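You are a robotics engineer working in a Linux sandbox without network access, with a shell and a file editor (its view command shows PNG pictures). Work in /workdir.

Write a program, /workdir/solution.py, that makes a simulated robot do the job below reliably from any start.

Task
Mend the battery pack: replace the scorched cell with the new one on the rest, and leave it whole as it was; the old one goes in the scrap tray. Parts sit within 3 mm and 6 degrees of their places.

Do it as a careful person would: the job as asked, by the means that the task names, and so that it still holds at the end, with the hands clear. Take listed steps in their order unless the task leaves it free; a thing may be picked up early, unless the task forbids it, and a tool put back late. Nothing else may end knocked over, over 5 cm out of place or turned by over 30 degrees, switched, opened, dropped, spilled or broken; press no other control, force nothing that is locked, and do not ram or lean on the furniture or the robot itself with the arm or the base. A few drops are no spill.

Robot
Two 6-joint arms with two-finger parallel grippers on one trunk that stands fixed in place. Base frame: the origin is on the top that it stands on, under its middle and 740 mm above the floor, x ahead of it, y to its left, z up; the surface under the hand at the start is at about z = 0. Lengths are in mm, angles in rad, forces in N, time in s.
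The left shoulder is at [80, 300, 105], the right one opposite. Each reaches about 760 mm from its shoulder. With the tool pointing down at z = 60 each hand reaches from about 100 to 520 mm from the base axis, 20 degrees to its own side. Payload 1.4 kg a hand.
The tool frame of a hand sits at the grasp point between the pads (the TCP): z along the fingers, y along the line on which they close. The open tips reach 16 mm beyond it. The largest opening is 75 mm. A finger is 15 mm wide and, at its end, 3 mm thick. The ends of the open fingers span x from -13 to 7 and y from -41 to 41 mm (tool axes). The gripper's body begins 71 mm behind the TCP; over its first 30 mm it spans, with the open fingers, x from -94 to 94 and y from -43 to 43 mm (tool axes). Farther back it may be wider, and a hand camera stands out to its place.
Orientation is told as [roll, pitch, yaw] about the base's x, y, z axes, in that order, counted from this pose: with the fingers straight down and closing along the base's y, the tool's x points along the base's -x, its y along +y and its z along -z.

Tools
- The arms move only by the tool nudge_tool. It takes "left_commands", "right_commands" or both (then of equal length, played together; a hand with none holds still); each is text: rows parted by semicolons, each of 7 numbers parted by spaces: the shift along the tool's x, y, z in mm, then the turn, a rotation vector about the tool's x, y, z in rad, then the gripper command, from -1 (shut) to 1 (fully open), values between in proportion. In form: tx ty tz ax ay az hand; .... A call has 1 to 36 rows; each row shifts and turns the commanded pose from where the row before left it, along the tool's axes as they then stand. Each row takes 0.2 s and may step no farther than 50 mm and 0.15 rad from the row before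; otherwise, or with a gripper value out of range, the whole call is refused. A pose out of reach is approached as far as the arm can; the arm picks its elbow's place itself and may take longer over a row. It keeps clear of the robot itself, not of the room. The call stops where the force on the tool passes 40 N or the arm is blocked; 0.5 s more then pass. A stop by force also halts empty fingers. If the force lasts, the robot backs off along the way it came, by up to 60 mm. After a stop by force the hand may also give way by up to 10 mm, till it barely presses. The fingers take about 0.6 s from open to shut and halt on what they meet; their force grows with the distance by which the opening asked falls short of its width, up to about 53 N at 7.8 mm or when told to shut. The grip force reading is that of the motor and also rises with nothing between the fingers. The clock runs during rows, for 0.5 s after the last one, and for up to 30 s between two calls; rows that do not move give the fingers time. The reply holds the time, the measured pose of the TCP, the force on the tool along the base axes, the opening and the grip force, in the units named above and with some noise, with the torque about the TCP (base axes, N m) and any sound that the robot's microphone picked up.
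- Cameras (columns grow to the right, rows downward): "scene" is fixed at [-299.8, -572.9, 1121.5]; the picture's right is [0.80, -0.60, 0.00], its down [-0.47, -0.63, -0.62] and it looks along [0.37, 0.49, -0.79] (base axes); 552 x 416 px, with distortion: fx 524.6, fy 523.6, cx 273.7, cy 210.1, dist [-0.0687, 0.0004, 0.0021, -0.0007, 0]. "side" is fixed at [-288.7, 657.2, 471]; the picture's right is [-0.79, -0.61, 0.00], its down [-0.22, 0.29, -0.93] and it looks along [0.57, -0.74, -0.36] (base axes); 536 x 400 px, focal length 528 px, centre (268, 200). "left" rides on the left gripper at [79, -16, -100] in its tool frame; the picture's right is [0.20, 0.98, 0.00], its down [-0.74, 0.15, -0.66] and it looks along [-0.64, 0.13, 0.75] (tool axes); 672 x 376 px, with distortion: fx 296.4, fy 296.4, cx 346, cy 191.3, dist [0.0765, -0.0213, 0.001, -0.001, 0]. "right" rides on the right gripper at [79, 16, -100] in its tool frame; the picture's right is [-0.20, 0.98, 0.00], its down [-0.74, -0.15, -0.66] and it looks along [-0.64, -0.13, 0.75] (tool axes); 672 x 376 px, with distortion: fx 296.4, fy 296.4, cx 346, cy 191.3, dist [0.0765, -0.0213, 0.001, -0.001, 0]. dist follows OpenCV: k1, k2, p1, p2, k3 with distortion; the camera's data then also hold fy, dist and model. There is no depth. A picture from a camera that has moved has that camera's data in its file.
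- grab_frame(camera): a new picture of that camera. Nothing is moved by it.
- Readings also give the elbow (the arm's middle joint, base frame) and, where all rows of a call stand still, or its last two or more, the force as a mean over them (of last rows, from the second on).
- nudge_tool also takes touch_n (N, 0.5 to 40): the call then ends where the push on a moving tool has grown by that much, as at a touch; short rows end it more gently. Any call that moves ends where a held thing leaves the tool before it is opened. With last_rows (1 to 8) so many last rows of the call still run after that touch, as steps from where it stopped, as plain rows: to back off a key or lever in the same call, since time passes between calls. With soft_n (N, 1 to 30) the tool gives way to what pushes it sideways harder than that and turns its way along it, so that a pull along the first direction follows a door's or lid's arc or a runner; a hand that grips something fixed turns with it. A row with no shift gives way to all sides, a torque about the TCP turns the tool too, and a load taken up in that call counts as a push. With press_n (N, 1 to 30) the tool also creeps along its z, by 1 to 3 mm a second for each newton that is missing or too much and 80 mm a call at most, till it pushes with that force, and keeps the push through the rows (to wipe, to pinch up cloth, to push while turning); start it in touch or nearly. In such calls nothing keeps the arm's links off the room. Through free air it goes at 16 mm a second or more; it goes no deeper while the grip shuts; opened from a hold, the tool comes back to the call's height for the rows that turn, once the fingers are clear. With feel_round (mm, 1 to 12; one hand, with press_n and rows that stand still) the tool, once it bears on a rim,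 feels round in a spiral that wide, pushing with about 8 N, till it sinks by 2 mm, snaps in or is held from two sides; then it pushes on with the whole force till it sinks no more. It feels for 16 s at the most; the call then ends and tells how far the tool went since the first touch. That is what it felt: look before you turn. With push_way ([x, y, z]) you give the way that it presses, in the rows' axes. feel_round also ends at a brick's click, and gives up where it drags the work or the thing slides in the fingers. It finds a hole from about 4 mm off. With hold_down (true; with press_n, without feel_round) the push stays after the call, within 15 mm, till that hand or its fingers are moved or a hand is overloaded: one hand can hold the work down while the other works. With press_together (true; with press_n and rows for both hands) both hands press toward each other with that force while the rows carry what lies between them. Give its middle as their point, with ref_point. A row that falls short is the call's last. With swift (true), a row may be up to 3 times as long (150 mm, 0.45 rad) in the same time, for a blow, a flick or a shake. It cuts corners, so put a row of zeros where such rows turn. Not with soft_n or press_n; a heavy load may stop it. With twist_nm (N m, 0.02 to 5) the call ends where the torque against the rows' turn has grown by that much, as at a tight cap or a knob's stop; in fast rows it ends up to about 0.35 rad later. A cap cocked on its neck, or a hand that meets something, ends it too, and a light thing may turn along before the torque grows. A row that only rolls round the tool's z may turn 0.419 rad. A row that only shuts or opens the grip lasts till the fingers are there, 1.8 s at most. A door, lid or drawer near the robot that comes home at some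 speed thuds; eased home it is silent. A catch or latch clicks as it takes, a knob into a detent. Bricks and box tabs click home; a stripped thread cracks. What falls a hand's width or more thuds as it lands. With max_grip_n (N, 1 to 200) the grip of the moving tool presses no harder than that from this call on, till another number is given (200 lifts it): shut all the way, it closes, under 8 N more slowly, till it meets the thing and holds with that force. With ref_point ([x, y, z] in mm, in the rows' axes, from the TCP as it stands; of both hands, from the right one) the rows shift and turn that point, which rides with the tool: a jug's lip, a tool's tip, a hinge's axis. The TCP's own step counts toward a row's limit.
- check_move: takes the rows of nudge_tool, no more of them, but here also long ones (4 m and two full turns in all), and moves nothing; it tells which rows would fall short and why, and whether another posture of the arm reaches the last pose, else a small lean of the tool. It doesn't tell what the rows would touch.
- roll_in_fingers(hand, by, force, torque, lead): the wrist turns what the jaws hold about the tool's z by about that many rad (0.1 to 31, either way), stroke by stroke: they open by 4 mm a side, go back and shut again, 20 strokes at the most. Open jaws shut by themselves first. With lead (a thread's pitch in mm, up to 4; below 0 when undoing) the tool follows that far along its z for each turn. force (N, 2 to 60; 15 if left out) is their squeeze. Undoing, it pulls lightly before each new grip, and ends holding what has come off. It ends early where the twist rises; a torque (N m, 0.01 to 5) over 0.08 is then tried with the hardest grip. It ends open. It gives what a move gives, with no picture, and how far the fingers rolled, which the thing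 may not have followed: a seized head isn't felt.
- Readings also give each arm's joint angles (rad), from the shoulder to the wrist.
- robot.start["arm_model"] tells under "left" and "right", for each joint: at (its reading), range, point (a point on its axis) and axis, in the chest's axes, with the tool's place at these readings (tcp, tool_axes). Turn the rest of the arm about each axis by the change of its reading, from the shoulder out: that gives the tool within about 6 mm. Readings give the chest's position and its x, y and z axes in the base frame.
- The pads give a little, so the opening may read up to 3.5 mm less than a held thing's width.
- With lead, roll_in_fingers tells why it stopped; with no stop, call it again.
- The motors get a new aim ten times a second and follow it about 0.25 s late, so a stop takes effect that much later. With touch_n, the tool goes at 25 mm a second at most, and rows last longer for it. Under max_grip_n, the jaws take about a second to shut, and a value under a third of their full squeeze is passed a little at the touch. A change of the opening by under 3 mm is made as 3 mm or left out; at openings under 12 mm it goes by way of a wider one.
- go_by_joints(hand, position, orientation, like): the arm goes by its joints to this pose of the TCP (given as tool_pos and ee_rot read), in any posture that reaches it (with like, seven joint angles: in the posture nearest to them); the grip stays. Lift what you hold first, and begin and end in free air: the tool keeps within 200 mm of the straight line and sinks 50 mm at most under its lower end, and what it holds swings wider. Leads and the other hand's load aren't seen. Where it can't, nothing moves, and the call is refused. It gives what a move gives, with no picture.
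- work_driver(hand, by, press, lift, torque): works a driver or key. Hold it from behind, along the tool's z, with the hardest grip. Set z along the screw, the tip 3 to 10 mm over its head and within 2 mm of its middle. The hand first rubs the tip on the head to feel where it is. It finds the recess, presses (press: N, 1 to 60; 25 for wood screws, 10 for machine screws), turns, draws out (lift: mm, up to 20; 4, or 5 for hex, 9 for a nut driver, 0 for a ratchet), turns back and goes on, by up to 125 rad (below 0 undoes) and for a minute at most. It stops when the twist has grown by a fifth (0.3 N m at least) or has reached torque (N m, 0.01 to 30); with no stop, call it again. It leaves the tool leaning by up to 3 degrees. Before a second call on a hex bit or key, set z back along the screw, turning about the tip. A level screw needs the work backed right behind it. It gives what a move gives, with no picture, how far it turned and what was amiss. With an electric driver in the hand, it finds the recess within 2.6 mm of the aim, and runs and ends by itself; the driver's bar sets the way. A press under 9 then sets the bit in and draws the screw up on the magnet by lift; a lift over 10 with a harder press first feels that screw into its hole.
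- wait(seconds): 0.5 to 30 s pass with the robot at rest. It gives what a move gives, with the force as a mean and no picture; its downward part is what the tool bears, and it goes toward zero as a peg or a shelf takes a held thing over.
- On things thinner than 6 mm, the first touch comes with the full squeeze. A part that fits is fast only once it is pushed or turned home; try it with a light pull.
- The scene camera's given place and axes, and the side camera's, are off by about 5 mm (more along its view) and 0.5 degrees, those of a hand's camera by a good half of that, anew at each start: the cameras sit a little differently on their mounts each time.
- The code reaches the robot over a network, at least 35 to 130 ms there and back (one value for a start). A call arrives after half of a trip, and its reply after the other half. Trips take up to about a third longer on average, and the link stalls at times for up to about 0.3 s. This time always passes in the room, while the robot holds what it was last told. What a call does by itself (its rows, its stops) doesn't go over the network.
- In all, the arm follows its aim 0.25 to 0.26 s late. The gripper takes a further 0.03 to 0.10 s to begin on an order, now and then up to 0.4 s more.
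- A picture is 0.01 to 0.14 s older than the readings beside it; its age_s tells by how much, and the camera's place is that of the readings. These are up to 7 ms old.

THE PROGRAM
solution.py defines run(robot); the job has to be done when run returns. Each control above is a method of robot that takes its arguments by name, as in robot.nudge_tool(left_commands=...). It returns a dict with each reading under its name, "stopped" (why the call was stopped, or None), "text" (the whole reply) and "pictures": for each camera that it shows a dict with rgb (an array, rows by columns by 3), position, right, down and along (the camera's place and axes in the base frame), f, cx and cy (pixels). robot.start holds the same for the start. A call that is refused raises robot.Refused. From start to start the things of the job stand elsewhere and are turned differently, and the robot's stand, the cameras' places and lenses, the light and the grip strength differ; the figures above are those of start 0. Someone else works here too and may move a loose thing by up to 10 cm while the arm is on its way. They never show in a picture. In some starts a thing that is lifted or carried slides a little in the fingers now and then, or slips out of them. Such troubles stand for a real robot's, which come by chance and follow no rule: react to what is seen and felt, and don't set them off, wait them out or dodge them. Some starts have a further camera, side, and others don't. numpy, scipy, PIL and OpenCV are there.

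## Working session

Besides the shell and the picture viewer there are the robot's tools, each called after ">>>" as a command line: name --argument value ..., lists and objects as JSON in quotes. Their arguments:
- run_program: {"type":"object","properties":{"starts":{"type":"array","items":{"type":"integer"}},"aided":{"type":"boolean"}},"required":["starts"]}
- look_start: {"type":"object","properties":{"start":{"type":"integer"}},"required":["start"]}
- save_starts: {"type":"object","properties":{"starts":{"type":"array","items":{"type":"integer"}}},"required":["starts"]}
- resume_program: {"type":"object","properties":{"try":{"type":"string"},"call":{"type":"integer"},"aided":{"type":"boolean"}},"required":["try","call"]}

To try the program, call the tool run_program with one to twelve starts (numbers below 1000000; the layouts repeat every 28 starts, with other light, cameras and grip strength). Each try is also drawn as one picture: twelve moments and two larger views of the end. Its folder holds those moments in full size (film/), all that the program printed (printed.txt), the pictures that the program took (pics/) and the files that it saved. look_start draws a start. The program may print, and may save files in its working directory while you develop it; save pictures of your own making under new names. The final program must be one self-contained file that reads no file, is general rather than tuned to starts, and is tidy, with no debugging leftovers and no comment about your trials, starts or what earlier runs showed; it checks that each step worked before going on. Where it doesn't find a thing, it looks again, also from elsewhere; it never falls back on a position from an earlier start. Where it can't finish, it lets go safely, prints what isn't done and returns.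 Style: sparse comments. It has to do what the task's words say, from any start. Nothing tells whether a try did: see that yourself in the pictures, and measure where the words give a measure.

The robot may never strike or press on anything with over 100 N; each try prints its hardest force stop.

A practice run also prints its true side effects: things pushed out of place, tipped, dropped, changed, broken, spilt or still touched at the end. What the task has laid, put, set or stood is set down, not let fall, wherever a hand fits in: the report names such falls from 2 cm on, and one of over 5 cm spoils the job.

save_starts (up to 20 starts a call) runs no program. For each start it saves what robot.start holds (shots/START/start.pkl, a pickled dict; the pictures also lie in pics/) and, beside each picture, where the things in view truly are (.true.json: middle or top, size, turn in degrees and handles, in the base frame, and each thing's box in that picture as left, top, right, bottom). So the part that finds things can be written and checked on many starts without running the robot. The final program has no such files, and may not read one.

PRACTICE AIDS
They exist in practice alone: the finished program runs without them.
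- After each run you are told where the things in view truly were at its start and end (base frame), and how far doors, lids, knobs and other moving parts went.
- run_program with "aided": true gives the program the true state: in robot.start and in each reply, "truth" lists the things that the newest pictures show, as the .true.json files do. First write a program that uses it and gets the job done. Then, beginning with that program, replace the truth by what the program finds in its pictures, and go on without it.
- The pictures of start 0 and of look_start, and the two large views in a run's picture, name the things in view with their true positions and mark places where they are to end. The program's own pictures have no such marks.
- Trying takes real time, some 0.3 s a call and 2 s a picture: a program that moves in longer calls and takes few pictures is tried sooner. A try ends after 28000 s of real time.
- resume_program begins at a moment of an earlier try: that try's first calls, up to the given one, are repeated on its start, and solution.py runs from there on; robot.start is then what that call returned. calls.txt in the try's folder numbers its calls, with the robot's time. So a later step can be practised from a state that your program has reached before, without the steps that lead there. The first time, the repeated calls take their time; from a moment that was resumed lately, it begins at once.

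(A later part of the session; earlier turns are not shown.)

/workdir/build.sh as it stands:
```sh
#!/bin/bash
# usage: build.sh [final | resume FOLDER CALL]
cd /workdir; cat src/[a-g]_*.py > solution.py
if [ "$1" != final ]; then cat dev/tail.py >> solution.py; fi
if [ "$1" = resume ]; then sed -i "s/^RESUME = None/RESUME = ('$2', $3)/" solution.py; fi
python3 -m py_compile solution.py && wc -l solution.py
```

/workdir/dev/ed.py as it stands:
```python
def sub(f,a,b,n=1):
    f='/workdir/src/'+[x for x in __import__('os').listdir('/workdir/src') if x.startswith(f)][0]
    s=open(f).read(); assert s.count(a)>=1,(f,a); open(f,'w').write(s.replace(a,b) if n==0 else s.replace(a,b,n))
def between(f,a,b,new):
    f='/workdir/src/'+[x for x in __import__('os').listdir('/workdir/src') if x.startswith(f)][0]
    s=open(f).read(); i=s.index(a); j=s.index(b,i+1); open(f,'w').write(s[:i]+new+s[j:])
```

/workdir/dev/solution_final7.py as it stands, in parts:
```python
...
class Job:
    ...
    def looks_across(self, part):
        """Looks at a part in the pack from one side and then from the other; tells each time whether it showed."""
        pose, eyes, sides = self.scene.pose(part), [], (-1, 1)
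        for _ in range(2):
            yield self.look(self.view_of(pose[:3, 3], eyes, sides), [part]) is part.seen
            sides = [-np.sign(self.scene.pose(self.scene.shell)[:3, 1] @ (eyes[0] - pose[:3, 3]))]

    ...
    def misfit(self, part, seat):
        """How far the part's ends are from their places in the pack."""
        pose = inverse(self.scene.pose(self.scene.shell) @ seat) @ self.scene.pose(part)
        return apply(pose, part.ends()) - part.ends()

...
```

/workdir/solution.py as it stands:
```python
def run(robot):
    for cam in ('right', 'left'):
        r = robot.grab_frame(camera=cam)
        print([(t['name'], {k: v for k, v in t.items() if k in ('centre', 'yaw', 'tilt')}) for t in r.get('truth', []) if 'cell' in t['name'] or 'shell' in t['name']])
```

View /workdir/v/b.png

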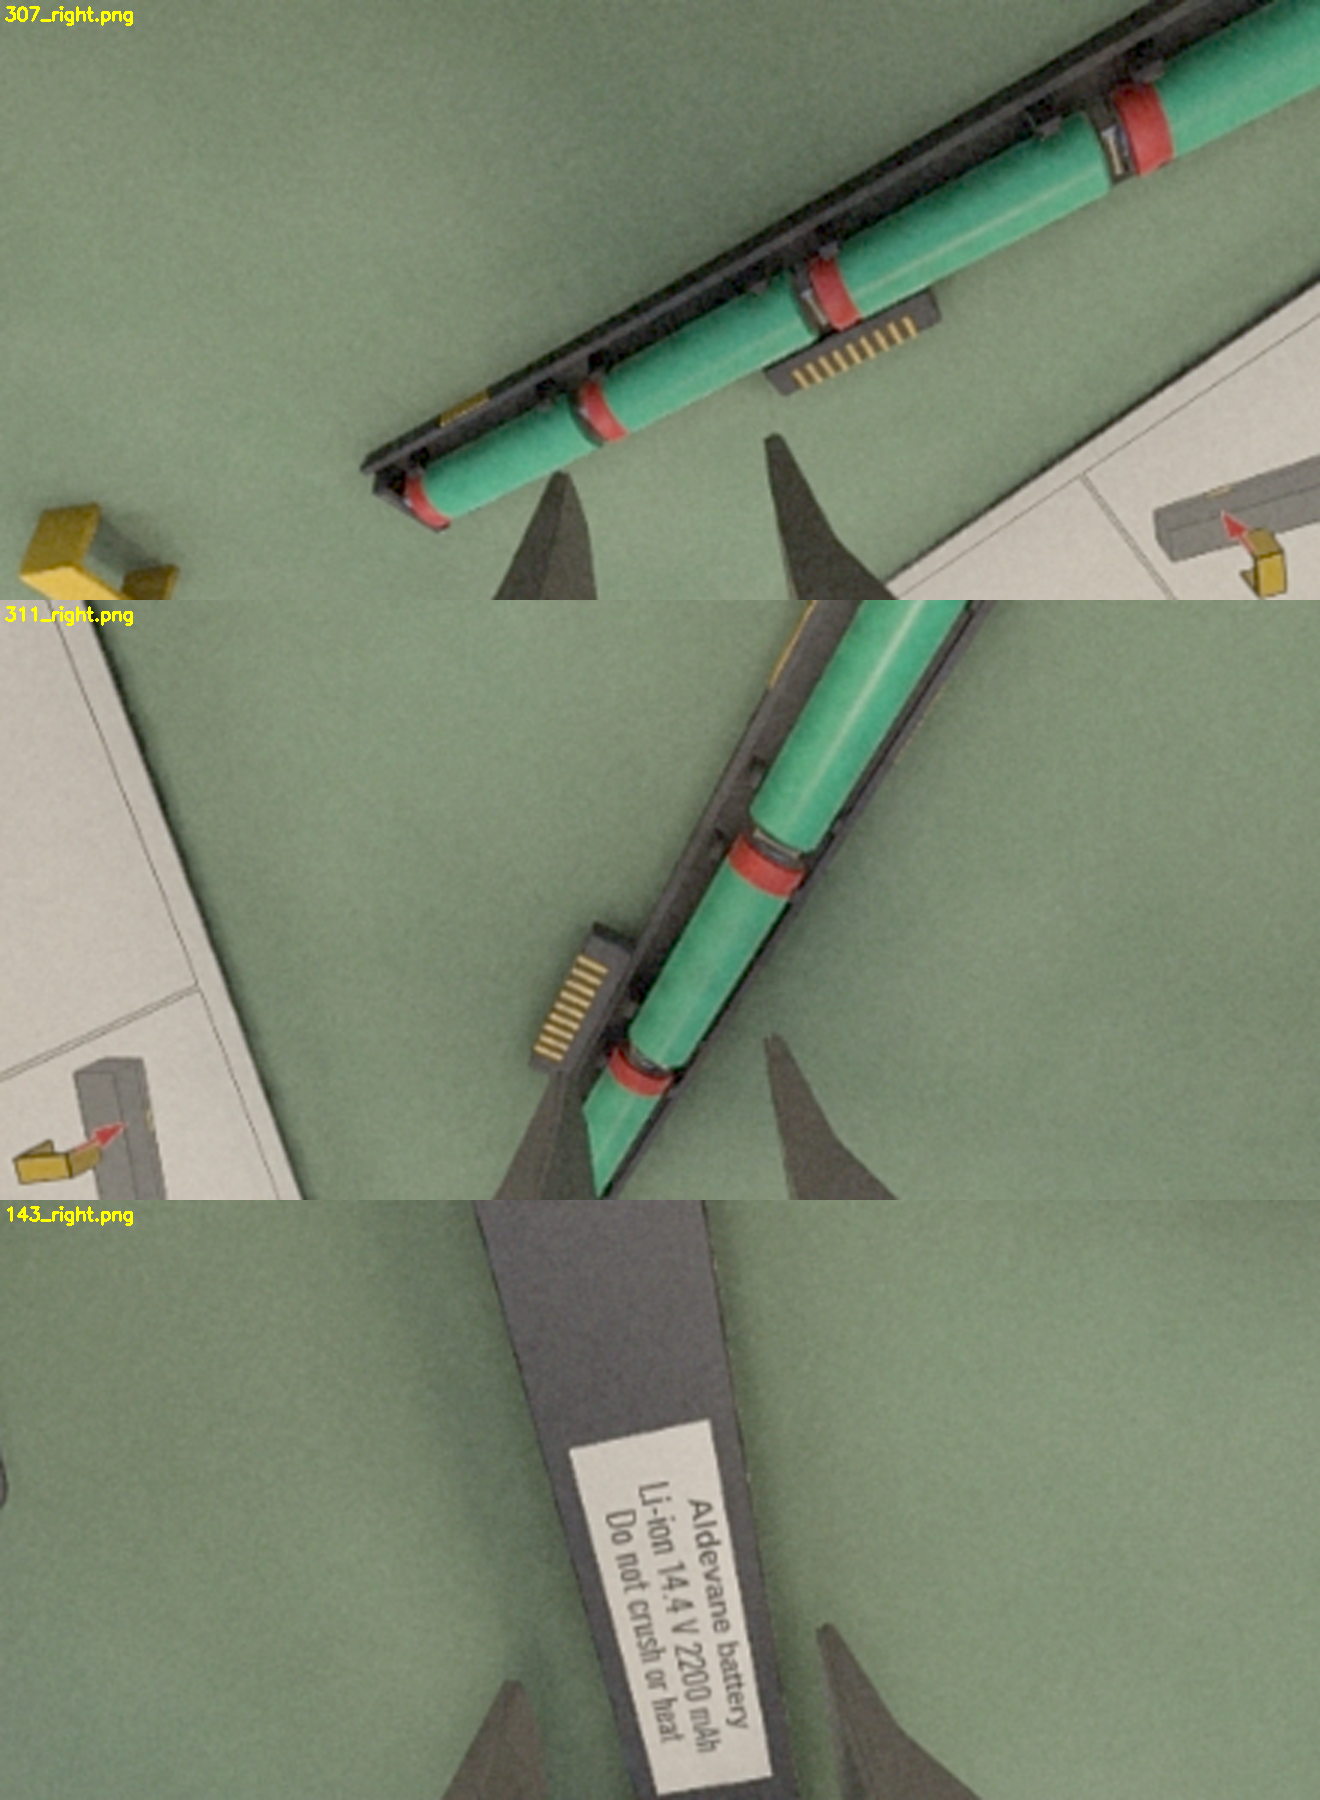

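>>> resume_program --try "079_start3066" --call 274 --aided true

```text
start 3066: the program ran to its end; ended at 624 s after 2 calls; force stops 0; side effects: none; picture: runs/083_start3066/film.png
truly, at the start (base frame, mm): battery shell middle [280.0, -103.0, 8.0], turned -13.0 degrees; cell middle [150.0, 136.0, 9.0], turned 162.0 degrees; battery lid middle [278.0, -110.0, 15.0], turned -13.0 degrees; lid clip middle [177.0, -86.0, 15.0], turned -13.0 degrees; lid clip middle [380.0, -133.0, 15.0], turned -13.0 degrees; scrap tray top [473.0, -271.0, 4.0], turned -24.0 degrees; scrap tray middle [473.0, -271.0, 14.0], turned -24.0 degrees; leaflet middle [457.0, 55.0, 133.0], turned -42.0 degrees; rest middle [78.0, 92.0, 7.0], turned -45.0 degrees
truly, at the end (base frame, mm): battery shell middle [255.0, -46.0, 8.0], turned -69.0 degrees; cell middle [212.0, 48.0, 12.0], turned -69.0 degrees; cell middle [237.0, -17.0, 12.0], turned -68.0 degrees; cell middle [262.0, -82.0, 13.0], turned -69.0 degrees; cell middle [287.0, -145.0, 12.0], turned -69.0 degrees; battery lid middle [226.0, -389.0, 9.0], turned -68.0 degrees; lid clip middle [208.0, 285.0, 13.0], turned -68.0 degrees; lid clip middle [307.0, -292.0, 13.0], turned -91.0 degrees; scorched cell middle [474.0, -270.0, 13.0], turned -114.0 degrees; scrap tray top [473.0, -271.0, 4.0], turned -24.0 degrees; leaflet middle [457.0, 55.0, 133.0], turned -42.0 degrees; scrap tray middle [473.0, -271.0, 14.0], turned -24.0 degrees; rest middle [78.0, 92.0, 7.0], turned -45.0 degrees
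[('battery shell', {'centre': [255.0, -46.0, 8.0], 'yaw': -69.0, 'tilt': 0}), ('cell', {'centre': [237.0, -17.0, 12.0], 'yaw': -68.0, 'tilt': 1}), ('cell', {'centre': [262.0, -82.0, 13.0], 'yaw': -69.0, 'tilt': 2}), ('cell', {'centre': [287.0, -145.0, 12.0], 'yaw': -69.0, 'tilt': 0})]
[('battery shell', {'centre': [255.0, -46.0, 8.0], 'yaw': -69.0, 'tilt': 0}), ('cell', {'centre': [237.0, -17.0, 12.0], 'yaw': -68.0, 'tilt': 1}), ('cell', {'centre': [262.0, -82.0, 13.0], 'yaw': -69.0, 'tilt': 2}), ('cell', {'centre': [287.0, -145.0, 12.0], 'yaw': -69.0, 'tilt': 0})]
```

```bash
cd /workdir && ls && ls src dev | head -100 && wc -l src/*.py
```

```text
__pycache__
build.sh
dev
pics
runs
shots
solution.py
src
start0
truth.txt
v
dev:
acc.py
cal.py
check.py
cm.py
cm2.py
data.py
e1.py
e10.py
e11.py
e12.py
e13.py
e14.py
e15.py
e2.py
e3.py
e4.py
e5.py
e6.py
e7.py
e8.py
e9.py
ed.py
ev.py
evc.py
exp.py
exp_head.py
exp_lag.py
f1.py
f2.py
f3.py
fin.py
g1.py
g2.py
g3.py
geo.py
h1.py
h2.py
h3.py
h4.py
h5.py
h6.py
h7.py
h8.py
hd.py
id1.py
id2.py
id3.py
ins.py
k1.py
kin.py
lay.py
lib0.py
lid.py
map.py
maps.pkl
mont.py
moves.py
n.sh
off.py
p1.py
p2.py
p3.py
p4.py
pics.py
plot.py
pm.py
presses.py
pulls.py
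q1.py
q10.py
q11.py
q12.py
q13.py
q14.py
q2.py
q3.py
q4.py
q5.py
q6.py
q7.py
q8.py
q9.py
r21.py
reach.py
reg_cell.py
reg_glare.py
reg_show.py
rv.py
s.sh
self.py
self2.py
self3.py
solution_032.py
solution_final1.py
solution_final2.py
solution_final3.py
solution_final4.py
solution_final5.py
solution_final6.py
   123 src/a_base.py
   239 src/b_arm.py
   121 src/c_view.py
   110 src/d_parts.py
   428 src/e_scene.py
   350 src/f_plan.py
   637 src/g_task.py
  2008 total
```

```bash
cd /workdir && cat src/g_task.py
```

```text
# ---------------------------------------------------------------- the job

SURVEY = [(-0.15, 1.95), (0.25, 1.0), (0, -1.0), (0.1, -1.9)]
WORTH_MOVING, MISSES_IN_A_ROW, MISSES_IN_ALL = 1.0, 10, 40
LID_TRIES = [(0, 0.3), (0, 0.3), (0, 1.4), (0, -0.8), (1.2, 0.3), (-1.2, 0.3)]
CELL_SPANS = np.linspace((-20, 27, -31), (20, 31, -27), 8).T
TRAY_SEATS = [(0, shift(z=13) @ turn(Z, angle)) for angle in np.arange(12) * np.pi / 6]


class Job:
    def __init__(self, robot):
        self.robot = robot
        self.arms = left, right = [Arm(robot, 'left', 1), Arm(robot, 'right', -1)]
        left.other, right.other = right, left
        self.scene = Scene(self.arms)
        self.done, self.origin, self.benches, self.misses = set(), None, [], 0

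    # Looking

    def look(self, arm, wanted=(), pictures=None):
        view = View((pictures or self.robot.grab_frame(camera=arm.name)['pictures'])[arm.name], arm)
        self.scene.observe(view, [self.scene.root(part) for part in wanted])
        return view

    def confirm(self, arm, part):
        view, root = self.look(arm, [part]), self.scene.root(part)
        if root.seen is not view:
            root.seen = None
            raise Setback('the %s is not where it was' % root.name)

    def survey(self, wanted, pictures=None):
        """Looks all over the table from above."""
        scene = self.scene
        first = [scene.shell] * (scene.shell in wanted)
        views = [self.look(arm, first, pictures) for arm in self.arms if pictures]
        for arm in self.arms:
            self.go_home(arm)
        for arm in self.arms:
            for wrist in SURVEY:
                arm.follow([mirrored(arm, np.r_[-0.65, -0.25, -0.27, 1.48, wrist])], 40)
                views.append(self.look(arm, first))
            self.go_home(arm)
        for view in views:
            scene.age(view.arm, view.q)
            for part in wanted:
                if part is not scene.shell:
                    scene.track(view, part, part.seen is None)
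            scene.chart(view)

    def view_of(self, point, eyes, sides=()):
        """Looks at a point from a place other than those of the earlier looks."""
        cost, *plan = plan_view(self.scene, point, eyes, sides)
        if cost > UNFIT:
            raise Setback('there is no place to look from')
        arm, q = plan
        self.go_home(arm.other)
        self.travel(arm, q)
        eyes.append((arm.pose() @ arm.mount)[:3, 3])
        return arm

    def find(self, part):
        part, eyes = self.scene.root(part), []
        while part.seen is None and part.local is not None and len(eyes) < 3:
            point = self.scene.pose(part)[:3, 3]
            if plan_view(self.scene, point, eyes)[0] > UNFIT:
                break
            self.look(self.view_of(point, eyes), [part])
        if part.seen is None:
            self.survey([part])
        if part.seen is None:
            raise Setback('the %s is not to be seen' % part.name)

    def looks_across(self, part):
        """Looks at a part in the pack from one side and then from the other; tells each time whether it showed."""
        pose, eyes, sides = self.scene.pose(part), [], (-1, 1)
        for _ in range(2):
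            yield self.look(self.view_of(pose[:3, 3], eyes, sides), [part]) is part.seen
            sides = [-np.sign(self.scene.pose(self.scene.shell)[:3, 1] @ (eyes[0] - pose[:3, 3]))]

    def inspect(self):
        """Tells which bay holds the scorched cell, and which way each cell points."""
        scene, eyes = self.scene, []
        sums = np.zeros((len(BAYS), 3, 2))
        scene.put(scene.contents, scene.shell, shift(), SEATED)
        self.find(scene.shell)
        for x in (0, 70, -70, 0):
            view = self.look(self.view_of(apply(scene.pose(scene.shell), [x, 0, 12]), eyes, (-1, 1)), [scene.shell])
            facing = offset(scene.pose(scene.shell) @ BAYS[0], scene.camera(view))[1:3]
            y, z = 8.5 * facing / norm(facing)
            for i, bay in enumerate(BAYS):
                sums[i] += [view.greenness(scene.patch(view, bay[0, 3] + span, (y - 3, y, y + 3), 12 + z))
                            for span in CELL_SPANS]
            middles, fronts, backs = (sums[..., 1] / (sums[..., 0] + 0.01)).T
            ways = backs - fronts
            if sums[..., 0].min() > 0.5 and (middles < 0.3).sum() == 1 and abs(ways).min() > 0.25:
                for cell, i in zip([scene.old] + scene.cells, np.argsort(middles)):
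                    cell.seat = BAYS[i] @ turn(Z, np.pi * (ways[i] < 0))
                    scene.put(cell, scene.shell, cell.seat, SEATED * [4, 1, 1, 1, 1, 1])
                scene.new.seat, scene.contents.parent, scene.contents.local = scene.old.seat, None, None
                return scene.track(view, scene.shell, True)
        scene.shell.seen = None
        raise Setback('the scorched cell was not made out')

    # Moving

    def travel(self, arm, q):
        if q is None:
            raise Setback('a pose is out of reach')
        arm.follow(Space(self.scene, arm, max(arm.width, arm.opening)).path(q), 25 if self.scene.load(arm) else 38)

    def go_home(self, arm):
        if not arm.in_step:
            arm.reset_aim()
        if abs(arm.q - mirrored(arm, HOME)).max() > 0.1:
            arm.opening = 0
            self.travel(arm, mirrored(arm, HOME))

    def over(self, arm, T, height):
        """A load comes and goes straight up and down, an empty hand along its fingers."""
        return (raised if self.scene.load(arm) else backed)(T, height)

    def rise(self, arm, height=HOVER, leave=raised):
        goals = (leave(arm.pose(), height * share) for share in (1, 0.8, 0.6, 0.4))
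        arm.line(next((goal for goal in goals if arm.joints(goal) is not None), arm.pose()), 12, free=False)

    def hover(self, arm, part, tool, height=HOVER):
        """Brings the tool over its pose in the part's frame, following the part by sight."""
        scene = self.scene
        scene.target = arm, scene.pose(part) @ tool
        high = arm.joints(self.over(arm, scene.pose(part) @ tool, height + 25))
        higher = self.misses % 2 == 1 or not scene.load(arm)
        extra = 25 * (higher and Space(scene, arm, arm.opening).cost(high) < 2)
        for _ in range(4):
            self.travel(arm, arm.joints(self.over(arm, scene.pose(part) @ tool, height + extra)))
            self.confirm(arm, part)
            goal = scene.pose(part) @ tool
            if Space(scene, arm, arm.width, scene.shell, True, part).work(goal, exits=()) > UNFIT:
                raise Setback('the %s has to be reached another way' % part.name)
            error = offset(self.over(arm, goal, height + extra), arm.pose())
            if norm(error[:3]) < 12 and norm(error[3:]) < 0.1:
                return
        raise Setback('the hand did not come to rest over the %s' % part.name)

    def descend(self, arm, part, tool, height, tolerance):
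        for first in (True, False):
            before = self.over(arm, self.scene.pose(part) @ tool, height)
            arm.line(before, 12)
            if self.look(arm, [part]) is self.scene.root(part).seen or not first:
                break
            arm.line(self.over(arm, self.scene.pose(part) @ tool, HOVER), 12)
            self.confirm(arm, part)
        goal = self.over(arm, self.scene.pose(part) @ tool, height)
        if norm((goal - before)[:3, 3]) > 12:
            raise Setback('the %s has moved' % part.name)
        arm.settle(goal, tolerance)

    # Handling

    def close_on(self, arm, part, tool, opening, excess=2):
        scene, arm.opening = self.scene, opening
        self.hover(arm, part, tool)
        self.descend(arm, part, tool, 22, 1.2)
        arm.line(scene.pose(part) @ tool, 8)
        arm.settle(scene.pose(part) @ tool, 1.5, tries=3)
        if norm(offset(scene.pose(part) @ tool, arm.pose())[:3]) > (6 if part.round and not part.parent else 4):
            raise Setback('the fingers did not get round the %s' % part.name)
        arm.grip(0)
        if not -4 < arm.width - part.width(tool) < excess:
            arm.held_width = 0
            raise Setback('the fingers missed the %s' % part.name)
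        scene.shake(scene.root(part), 1.5)

    def held_as(self, arm, part, grasp, local):
        """Where the part lies in the fingers that have just shut on it."""
        error = offset(arm.pose() @ inverse(grasp), self.scene.pose(part))
        closing = abs(local[1, :3]).round()
        return local @ twist(error * np.r_[1 - closing, closing])

    def take(self, arm, part, local):
        self.scene.bare |= self.scene.distances(self.scene.family(part)) < 15
        self.scene.put(part, arm, local, IN_HAND)
        arm.weight, part.dropped = part.weight, False

    def release(self, arm, parent, local, spread):
        arm.ease_off()
        self.scene.put(self.scene.load(arm), parent, local, spread)
        arm.let_go()
        self.rise(arm)

    def came_free(self, arm):
        with contextlib.suppress(Setback):
            low = HOVER + 25 - arm.pose()[2, 3]
            if not self.scene.load(arm) and arm.opening == 0 and arm.width > 5:
                arm.let_go()
            if low > 15:
                self.rise(arm, low, raised if self.scene.load(arm) else backed)
            return True

    def withdraw(self):
        """Brings both hands up into free air, a pulling one first."""
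        order = sorted(self.arms, key=lambda arm: -arm.force)
        for arm in order:
            with contextlib.suppress(Setback):
                arm.ease_off()
        stuck = [arm for arm in order if not self.came_free(arm)]
        for arm in stuck:
            with contextlib.suppress(Setback):
                if arm.other not in stuck:
                    self.go_home(arm.other)
            self.came_free(arm)
        for arm in self.arms:
            if not arm.in_step:
                arm.reset_aim()

    def goal_cost(self, arm, part, local, base, seats):
        return min(plan_place(self.scene, arm, part, local, base, seats)[0], RELAY) if seats else 0

    def best_grasp(self, part, pose, base, seats):
        return plan_pick(self.scene, part, pose, lambda arm, local: self.goal_cost(arm, part, local, base, seats))

    def pick(self, part, base=None, seats=()):
        """Takes a loose part, if possible so that it can go straight to one of the seats."""
        self.find(part)
        cost, *plan = self.best_grasp(part, self.scene.pose(part), base, seats)
        if cost > UNFIT and part.round:
            cost, *plan = plan_pick(self.scene, part, self.scene.pose(part), lambda arm, local: 0, far_grasps)
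        if cost > UNFIT:
            part.seen = None
            raise Setback('the %s is out of reach' % part.name)
        arm, grasp, local = plan
        self.go_home(arm.other)
        self.close_on(arm, part, grasp, opening_for(part, grasp))
        self.take(arm, part, self.held_as(arm, part, grasp, local))
        if part is self.scene.shell:
            self.origin = self.origin or (arm, arm.q, part.local)
        self.rise(arm)

    def hold_down(self, arm, part, hold, opening):
        arm.opening = opening
        if opening:
            # Fingers that shut on the posts beside a cell hold the pack just as well.
            self.close_on(arm, part, hold, opening, 8 if part.round else 2)
        else:
            self.hover(arm, part, hold)
            self.descend(arm, part, hold, 12, 1.0)
            arm.line(raised(self.scene.pose(part) @ hold, -2), 6, free=False)
        arm.push(-HARDEST, rows=5)

    def pull_out(self, part, base=None, seats=()):
        """One hand holds the pack down while the other pulls the part out of its seat."""
        scene = self.scene
        self.find(scene.shell)
        if self.misses and part is not scene.new and not any(self.looks_across(part)):
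            scene.drop(part)
            raise Setback('the %s has come loose' % part.name)
        cost, *plan = plan_pull(scene, part, lambda arm, local: self.goal_cost(arm, part, local, base, seats) / 6)
        if cost > UNFIT:
            self.done.discard(scene.shell)
            raise Setback('both hands do not fit in at the %s' % part.name)
        puller, grasp, local, (held, hold, opening) = plan
        holder = puller.other
        self.go_home(puller)
        self.hold_down(holder, held, hold, opening)
        self.close_on(puller, part, grasp, opening_for(part, grasp))
        gap = (holder.pose() - scene.pose(held) @ hold)[:3, 3]
        if norm(gap[:2]) > 13 or gap[2] < -18:
            raise Setback('the holding fingers slid off')
        local, q, start = self.held_as(puller, part, grasp, local), puller.q, puller.pose()
        pressed = holder.pose()[2, 3]
        for force in np.linspace(0, HARDEST, 10)[2:]:
            # As the part comes free, the hand may leap so fast that the robot stops it.
            with contextlib.suppress(Setback):
                puller.push(force, q, 2)
            yielded = max(holder.pose()[2, 3] - pressed, 0)
            lift = puller.pose()[2, 3] - start[2, 3] - 2.2 * yielded
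            if lift > 22 or yielded > 4 or not puller.force:
                break
        if puller.emptied() or 10 < lift <= 22:
            scene.drop(part)
            raise Setback('the %s did not come out cleanly' % part.name)
        if lift <= 22:
            scene.tight = True
            self.done.discard(scene.shell)
            raise Setback('the %s sits too tight' % part.name)
        self.take(puller, part, local)
        with contextlib.suppress(Shortfall):
            puller.line(raised(start, HOVER), 15, free=False)
        self.withdraw()
        scene.shake(scene.shell, 3)
        self.look(holder, [scene.shell])

    def lay_down(self, arm, base, seat):
        """Sets the held part down on the table or in the tray."""
        scene, part = self.scene, self.scene.load(arm)
        if base:
            self.hover(arm, base, seat @ inverse(part.local))
        else:
            scene.target = arm, seat @ inverse(part.local)
            self.travel(arm, arm.joints(raised(seat @ inverse(part.local), HOVER)))
            self.look(arm, [part])
        goal = scene.pose(base) @ seat @ inverse(part.local)
        arm.line(raised(goal, 10), 10)
        arm.settle(raised(goal, 10), 2.5, apply(part.local, part.ends()), 3)
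        arm.line(raised(goal, -4), 5, free=False)
        floor = part.lowest(goal @ part.local)
        # A part that could not be seen in the fingers may hang lower than thought.
        if (scene.pose(part) - goal @ part.local)[2, 3] > 13 + (0 if part.seen else 5 * min(self.misses, 2)):
            scene.bare &= norm(MAP - goal[:3, 3] * [1, 1, 0]) > 30
            raise Setback('something lies under the %s' % part.name)
        self.release(arm, None, raised(part.flat(scene.pose(part)), floor), LAID)
        self.look(arm, [part])

    def park(self, part, base=None, seats=()):
        """Lays the held part on bare table, from where it can go on to one of the seats."""
< truncated lines 315-323 >
...    for cost, spot in free_spots(scene, part, near)[:2000]:
            if len(options) == 40:
                break
            cost += space.work(spot @ inverse(part.local))
            if cost < UNFIT:
                options.append((cost, spot))
        if seats:
            options = [(cost + self.best_grasp(part, spot, base, seats)[0], spot) for cost, spot in options]
        cost, *spot = cheapest(options)
        if cost > UNFIT:
            raise Setback('there is no room to put the %s down' % part.name)
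        self.lay_down(arm, None, *spot)

    def set_down_here(self, part):
        """Lowers the held part till it meets whatever lies below, and lets go."""
        arm, start = part.parent, part.parent.pose()
        for depth in np.arange(10, part.lowest(self.scene.pose(part)) + 20, 10):
            arm.line(raised(start, -depth), 5, free=False)
            if (arm.pose() - start)[2, 3] + depth > 12:
                break
        self.release(arm, None, self.scene.pose(part), ASKEW)

    def fetch(self, part, base, seats):
        """Gets the part into a hand that can take it to a seat, by way of the table if need be."""
        for _ in range(4):
            if base:
                self.find(base)
            if part.parent not in self.arms:
                self.pick(part, base, seats)
            cost, *seat = plan_place(self.scene, part.parent, part, part.local, base, seats)
            if cost < RELAY:
                self.go_home(part.parent.other)
                return part.parent, *seat
            self.park(part, base, seats)
        raise Setback('no grasp takes the %s to its place' % part.name)

    def move(self, part, seats, base=None):
        arm, seat = self.fetch(part, base, seats)
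        self.lay_down(arm, base, seat)

    def lower(self, arm, part, seat, entry, clearance):
        """Lowers the held part so that it is exactly over its seat at the height where it enters."""
        goal = self.scene.pose(self.scene.shell) @ seat @ inverse(part.local)
        q = arm.joints(raised(goal, entry))
        if q is None:
            raise Setback('a pose is out of reach')
        q[1] += clearance / jacobian(arm.side, q)[2, 1]
        arm.line(arm.pose(q), 10)
        arm.settle(arm.pose(q), 0.5, apply(part.local, part.ends()), 8)
        arm.dip(clearance + 4, 4)

    def misfit(self, part, seat):
        """How far the part's ends are from their places in the pack."""
        pose = inverse(self.scene.pose(self.scene.shell) @ seat) @ self.scene.pose(part)
        return apply(pose, part.ends()) - part.ends()

    def press_in(self, arm, part, seat, force):
        scene, arm.sounds = self.scene, ''
        arm.line(scene.pose(scene.shell) @ seat @ inverse(part.local), 4, free=False)
        q = arm.q
        for share in (0.35, 0.6, 0.8, 1) if force > 10 else (1,):
            if not arm.sounds:
                arm.push(-force * share, q, 2)
        arm.push(-3)
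        scene.shake(scene.shell, 1)
        scene.P = scene.loosened(part, SLID / 5, arm.pose())

    # Steps

    def bring_pack(self):
        """Puts the pack where both hands can work on it, unless it lies well enough."""
        pack = self.scene.shell
        if pack.parent is None:
            self.find(pack)
            self.benches = plan_bench(self.scene)
        if pack.parent or self.benches[0][0] > WORTH_MOVING:
            self.move(pack, self.benches)
        self.done.add(pack)

    def take_off_clip(self):
        scene = self.scene
        if scene.shell not in self.done or self.misses > 1:
            self.bring_pack()
        clips = [clip for clip in scene.clips if clip.parent is scene.shell]
        self.pull_out(min(clips, key=lambda clip: plan_pull(scene, clip)[0]))

    def return_pack(self):
        scene, (arm, q, local) = self.scene, self.origin
        spots = [(0, scene.shell.flat(arm.pose(q) @ local))]
        if on_map(scene.distances([scene.tray]), apply(spots[0][1], np.linspace(*scene.shell.ends()))).min() < 20:
            spots = free_spots(scene, scene.shell, spots[0][1], 3)[:20]
        self.move(scene.shell, spots)
        self.origin = None

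    def take_off_lid(self):
        scene, lid = self.scene, self.scene.lid
        self.pick(lid, None, varied(lid, free_spots(scene, lid, scene.pose(lid)), 80, 30))

    def in_tray(self):
        scene = self.scene
        self.find(scene.tray)
        self.find(scene.old)
        return (abs(offset(scene.pose(scene.tray), scene.pose(scene.old))[:3]) < (52, 37, 30)).all()

    def scrap_old_cell(self):
        if self.scene.old.parent or not self.in_tray():
            self.move(self.scene.old, TRAY_SEATS, self.scene.tray)
        self.done.add(self.scene.old)
        self.scene.old.dropped = False

    def check_tray(self):
        scene = self.scene
        scene.tray.seen = scene.old.seen = None
        if not self.in_tray():
            self.done.remove(scene.old)
            raise Setback('the scorched cell is not in the tray')
        self.done.add(scene.tray)

    def insert_new_cell(self):
        scene, cell = self.scene, self.scene.new
        arm, seat = self.fetch(cell, scene.shell, [(0, cell.seat)])
        self.hover(arm, scene.shell, seat @ inverse(cell.local))
        self.descend(arm, scene.shell, seat @ inverse(cell.local), 22, 2)
        self.lower(arm, cell, seat, 12, 7)
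        self.press_in(arm, cell, seat, 30)
        self.release(arm, scene.shell, seat, SEATED)
        self.check_new_cell()

    def check_new_cell(self):
        """Measures the height of the cell's ends."""
        scene, cell = self.scene, self.scene.new
        scene.put(cell, scene.shell, cell.seat, SEATED * [5, 8, 20, 1, 100, 20])
        if sum(self.looks_across(cell)) == 0 or self.misfit(cell, cell.seat)[:, 2].max() > 2:
            raise Setback('the new cell is not home')
        scene.put(cell, scene.shell, cell.seat, SEATED * [4, 1, 2, 1, 10, 1])
        self.done.add(cell)

    def press_new_cell(self):
        """Presses on the higher end of a cell that has not gone home; if that does not help, takes it out again."""
        scene, cell = self.scene, self.scene.new
        if self.misses % 3 == 0:
            return self.pull_out(cell, scene.shell, [(0, cell.seat)])
        place = np.clip(300 * cell.local[2, 0], -15, 15)
        scene.put(cell, scene.shell, cell.seat, SEATED)
        spaces = [Space(scene, arm, 0, scene.shell, alone=True) for arm in self.arms]
        holds = [hold for _, hold, _ in presses_on(cell, range(-20, 21, 10))]
        cost, arm, hold = cheapest((space.work(scene.pose(cell) @ hold, -FIRM, [backed]) + abs(hold[0, 3] - place) / 8,
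                                    space.arm, hold) for space in spaces for hold in holds)
        if cost > UNFIT:
            raise Setback('the new cell is out of reach')
        self.go_home(arm.other)
        self.hold_down(arm, cell, raised(hold, 4), 0)
        self.withdraw()
        self.check_new_cell()

    def close_lid(self):
        scene, lid = self.scene, self.scene.lid
        if lid.dropped:
            self.pick(lid, scene.shell, [(0, lid.seat)])
        arm, seat = self.fetch(lid, scene.shell, [(0, lid.seat)])
        self.hover(arm, scene.shell, plan_aside(scene, arm, seat @ inverse(lid.local)), 0)
        arm.line(raised(scene.pose(scene.shell) @ seat @ inverse(lid.local), 30), 12)
        x, y = LID_TRIES[self.misses % len(LID_TRIES)]
        way = scene.plug.local[1, 1] if scene.plug in scene.known() else (-1) ** self.misses
        self.lower(arm, lid, shift(x, way * y) @ seat, 8, 10)
        # The rim may catch on the connector: it slides off that, or else the clips draw it off.
        self.press_in(arm, lid, shift(y=-2.5 * way) @ seat, 8)
        self.look(arm, [lid])
        if self.misfit(lid, seat)[:, 2].max() > 4.5:
            raise Setback('the lid did not go on')
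        self.release(arm, scene.shell, seat, SEATED)
        self.done.add(lid)

    def stand_up(self, clip):
        """Gives a fallen clip a quarter turn: the hand takes it leaning one way and sets it down leaning the other."""
        scene, pose = self.scene, self.scene.pose(clip)
        if clip.parent is None:
            axis = pose[:3, 1] if pose[2, 2] < -0.7 else np.cross(pose[:3, 2], [0, 0, 1])
            clip.handle = inverse(pose) @ raised(shift(*pose[:3, 3]) @ turn(Z, np.arctan2(-axis[0], axis[1])), 3)
        seats = [(cost / 2 + risk, clip.resting(shift(*spot[:3, 3]) @ turn(Z, angle) @ turn(Y, np.pi / 2 - short)
                                                @ inverse(clip.handle)))
                 for cost, spot in varied(clip, free_spots(scene, clip, pose), 90, 6)
                 for angle in np.arange(12) * np.pi / 6 for short, risk in ((0.15, 0), (0.3, 2.5))]
        self.move(clip, seats)

    def stands(self, clip):
        """Whether the clip is upright, or was so when the hand took it."""
        if clip.parent:
            return np.allclose(clip.handle, np.eye(4))
        self.find(clip)
        clip.handle = np.eye(4)
        return self.scene.pose(clip)[2, 2] > 0.7

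    def retrieve(self, part):
        """Goes on with a part that has slipped on its way out of the pack."""
        scene = self.scene
        self.find(part)
        pose = inverse(scene.pose(scene.shell) @ part.seat) @ scene.pose(part)
        if part is scene.lid:
            self.take_off_lid()
        elif norm(pose[:3, 3] * [1, 1, 0.5]) < 7 and abs(pose[0, 0]) > 0.97:
            scene.put(part, scene.shell, part.seat, SEATED * 3)
            part.dropped = False
        elif part is scene.old:
            self.scrap_old_cell()
        elif self.stands(part):
            self.pick(part)
        else:
            self.stand_up(part)

    def clip_on(self, clip):
        scene, pack = self.scene, self.scene.shell
        # If the first clip keeps failing, the lid may lie askew and is put on afresh.
        if self.misses > 2 and clip.parent and self.done.isdisjoint(scene.clips):
            self.done.remove(scene.lid)
            return scene.drop(scene.lid)
        if not self.stands(clip):
            return self.stand_up(clip)
        arm, seat = self.fetch(clip, pack, [(0, clip.seat)] + [(4, clip.seat @ turn(Z, np.pi))] * (self.misses > 6))
        self.hover(arm, pack, seat @ inverse(clip.local))
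        for x, y in (0, 0), (0, 0), (1.5, 1), (-1.5, -1):
            self.descend(arm, pack, seat @ inverse(clip.local), 30, 3)
            self.lower(arm, clip, shift(x, y) @ seat, 22, 7)
            arm.line(raised(scene.pose(pack) @ shift(x) @ seat @ inverse(clip.local), 4), 6, free=False)
            if self.misfit(clip, seat)[:, 2].mean() < 13:
                self.look(arm, [pack])
                arm.settle(raised(scene.pose(pack) @ shift(x) @ seat @ inverse(clip.local), 3), 0.8)
                self.press_in(arm, clip, shift(x) @ seat, HARDEST)
                if arm.sounds:
                    self.done.add(clip)
                    return self.release(arm, pack, seat, SEATED * 3)
            scene.P = scene.loosened(clip, SLID / 5, arm.pose())
        raise Setback('a clip did not snap home')

    def next_step(self):
        """What is to be done next, in words and as a function; None when all is done."""
        scene = self.scene
        held = next((part for part in scene.parts if part.parent in self.arms), None)
        if held is scene.lid and scene.new not in self.done or held in scene.clips and scene.lid not in self.done:
            return 'put the %s aside' % held.name, lambda: self.park(held)
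        if scene.new not in self.done:
            for part in [scene.lid, scene.old] + scene.clips:
                if part.dropped:
                    return 'take up the fallen %s' % part.name, lambda: self.retrieve(part)
            if any(clip.parent is scene.shell for clip in scene.clips):
                return 'take off a clip', self.take_off_clip
            if scene.lid.parent is scene.shell:
                return 'take off the lid', self.take_off_lid
            if scene.old.seat is None:
                return 'find the scorched cell', self.inspect
            if scene.old.parent is scene.shell:
                return 'take out the scorched cell', lambda: self.pull_out(scene.old, scene.tray, TRAY_SEATS)
            if scene.old not in self.done:
                return 'lay the scorched cell in the tray', self.scrap_old_cell
            if scene.new.parent is scene.shell:
                return 'press the new cell home', self.press_new_cell
            return 'put in the new cell', self.insert_new_cell
        if scene.lid not in self.done:
            return 'put on the lid', self.close_lid
        for clip in sorted(scene.clips, key=lambda clip: clip is not held):
            if clip not in self.done:
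                return 'put on a clip', lambda: self.clip_on(clip)
        if self.origin is not None:
            return 'put the pack back', self.return_pack
        if scene.old not in self.done:
            return 'lay the scorched cell in the tray', self.scrap_old_cell
        if scene.tray not in self.done:
            return 'check the tray', self.check_tray

    def recover(self):
        scene = self.scene
        for arm in self.arms:
            if arm.emptied():
                arm.held_width = arm.weight = 0
                if scene.load(arm):
                    scene.drop(scene.load(arm))
        self.withdraw()
        if scene.shell.local is not None:
            scene.shake(scene.shell, 3)

    def attempt(self, task, action):
        scene = self.scene
        scene.target = None
        try:
            action()
            scene.failed, self.misses = [], 0
        except (Setback, np.linalg.LinAlgError) as setback:
            print('Could not %s this time: %s.' % (task, setback))
            scene.failed += [scene.target] if scene.target else []
            self.misses += 1
            self.recover()

    def finish(self):
        """Sets down whatever is still held, at worst where it is, and takes both hands away."""
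        for arm in self.arms:
            for action in [self.park] * 3 + [self.set_down_here] * 2:
                if part := self.scene.load(arm):
                    self.attempt('set the %s down' % part.name, lambda: action(part))
        for arm in self.arms * 2:
            if not self.scene.load(arm):
                self.attempt('take the %s hand away' % arm.name, lambda: self.go_home(arm))

    def run(self):
        wanted = [self.scene.shell, self.scene.tray, self.scene.new]
        self.attempt('look around', lambda: self.survey(wanted, self.robot.start['pictures']))
        setbacks = 0
        while (step := self.next_step()) and self.misses < MISSES_IN_A_ROW and setbacks < MISSES_IN_ALL:
            self.attempt(*step)
            setbacks += self.misses > 0
        self.finish()
        print('Not done: %s, and all that follows.' % step[0] if step else 'The pack is mended.')


def run(robot):
    Job(robot).run()
```

```bash
cd /workdir && python3 - <<'E'
exec(open('/workdir/dev/ed.py').read())
sub('g', """        if sum(self.looks_across(cell)) == 0 or self.misfit(cell, cell.seat)[:, 2].max() > 2:
""", """        allowed = 2 if self.misses else 1.2
        if sum(self.looks_across(cell)) == 0 or self.misfit(cell, cell.seat)[:, 2].max() > allowed:
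""")
E
./build.sh final && awk 'length>120' solution.py | wc -l && python3 -c "import solution" && cp solution.py dev/solution_final8.py && cp -r src dev/src_bak14 && diff dev/solution_final7.py solution.py
```

```text
2009 solution.py
0
423,424c423,425
<         # Where red and green are both clipped, only the blue tells yellow from white.
<         glare, blue = np.clip((np.array([np.minimum(r, g) - 233, b - 180]) / 20)[..., None], 0, 1)
---
>         # Where red and green both near their limit, only the blue tells yellow from white.
>         limit = np.where((r > g) & (b < 0.62 * g), 180, 233)
>         glare, blue = np.clip((np.array([np.minimum(r, g) - limit, b - 180]) / 20)[..., None], 0, 1)
756a758,759
>         # Edges at the table are blurred by shadow, but a toppled clip has too few others.
>         lowest = -5 if parts[0] in self.clips and self.pose(parts[0])[2, 2] < 0.7 else 4
758c761
<                     & (apply(inverse(to_camera), rows[:, :3])[:, 2] > 4)]
---
>                     & (apply(inverse(to_camera), rows[:, :3])[:, 2] > lowest)]
1527c1530
<     def close_on(self, arm, part, tool, opening):
---
>     def close_on(self, arm, part, tool, opening, excess=2):
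1536c1539
<         if not -4 < arm.width - part.width(tool) < 2:
---
>         if not -4 < arm.width - part.width(tool) < excess:
1609c1612,1613
<             self.close_on(arm, part, hold, opening)
---
>             # Fingers that shut on the posts beside a cell hold the pack just as well.
>             self.close_on(arm, part, hold, opening, 8 if part.round else 2)
1822c1826,1827
<         if sum(self.looks_across(cell)) == 0 or self.misfit(cell, cell.seat)[:, 2].max() > 2:
---
>         allowed = 2 if self.misses else 1.2
>         if sum(self.looks_across(cell)) == 0 or self.misfit(cell, cell.seat)[:, 2].max() > allowed:
```

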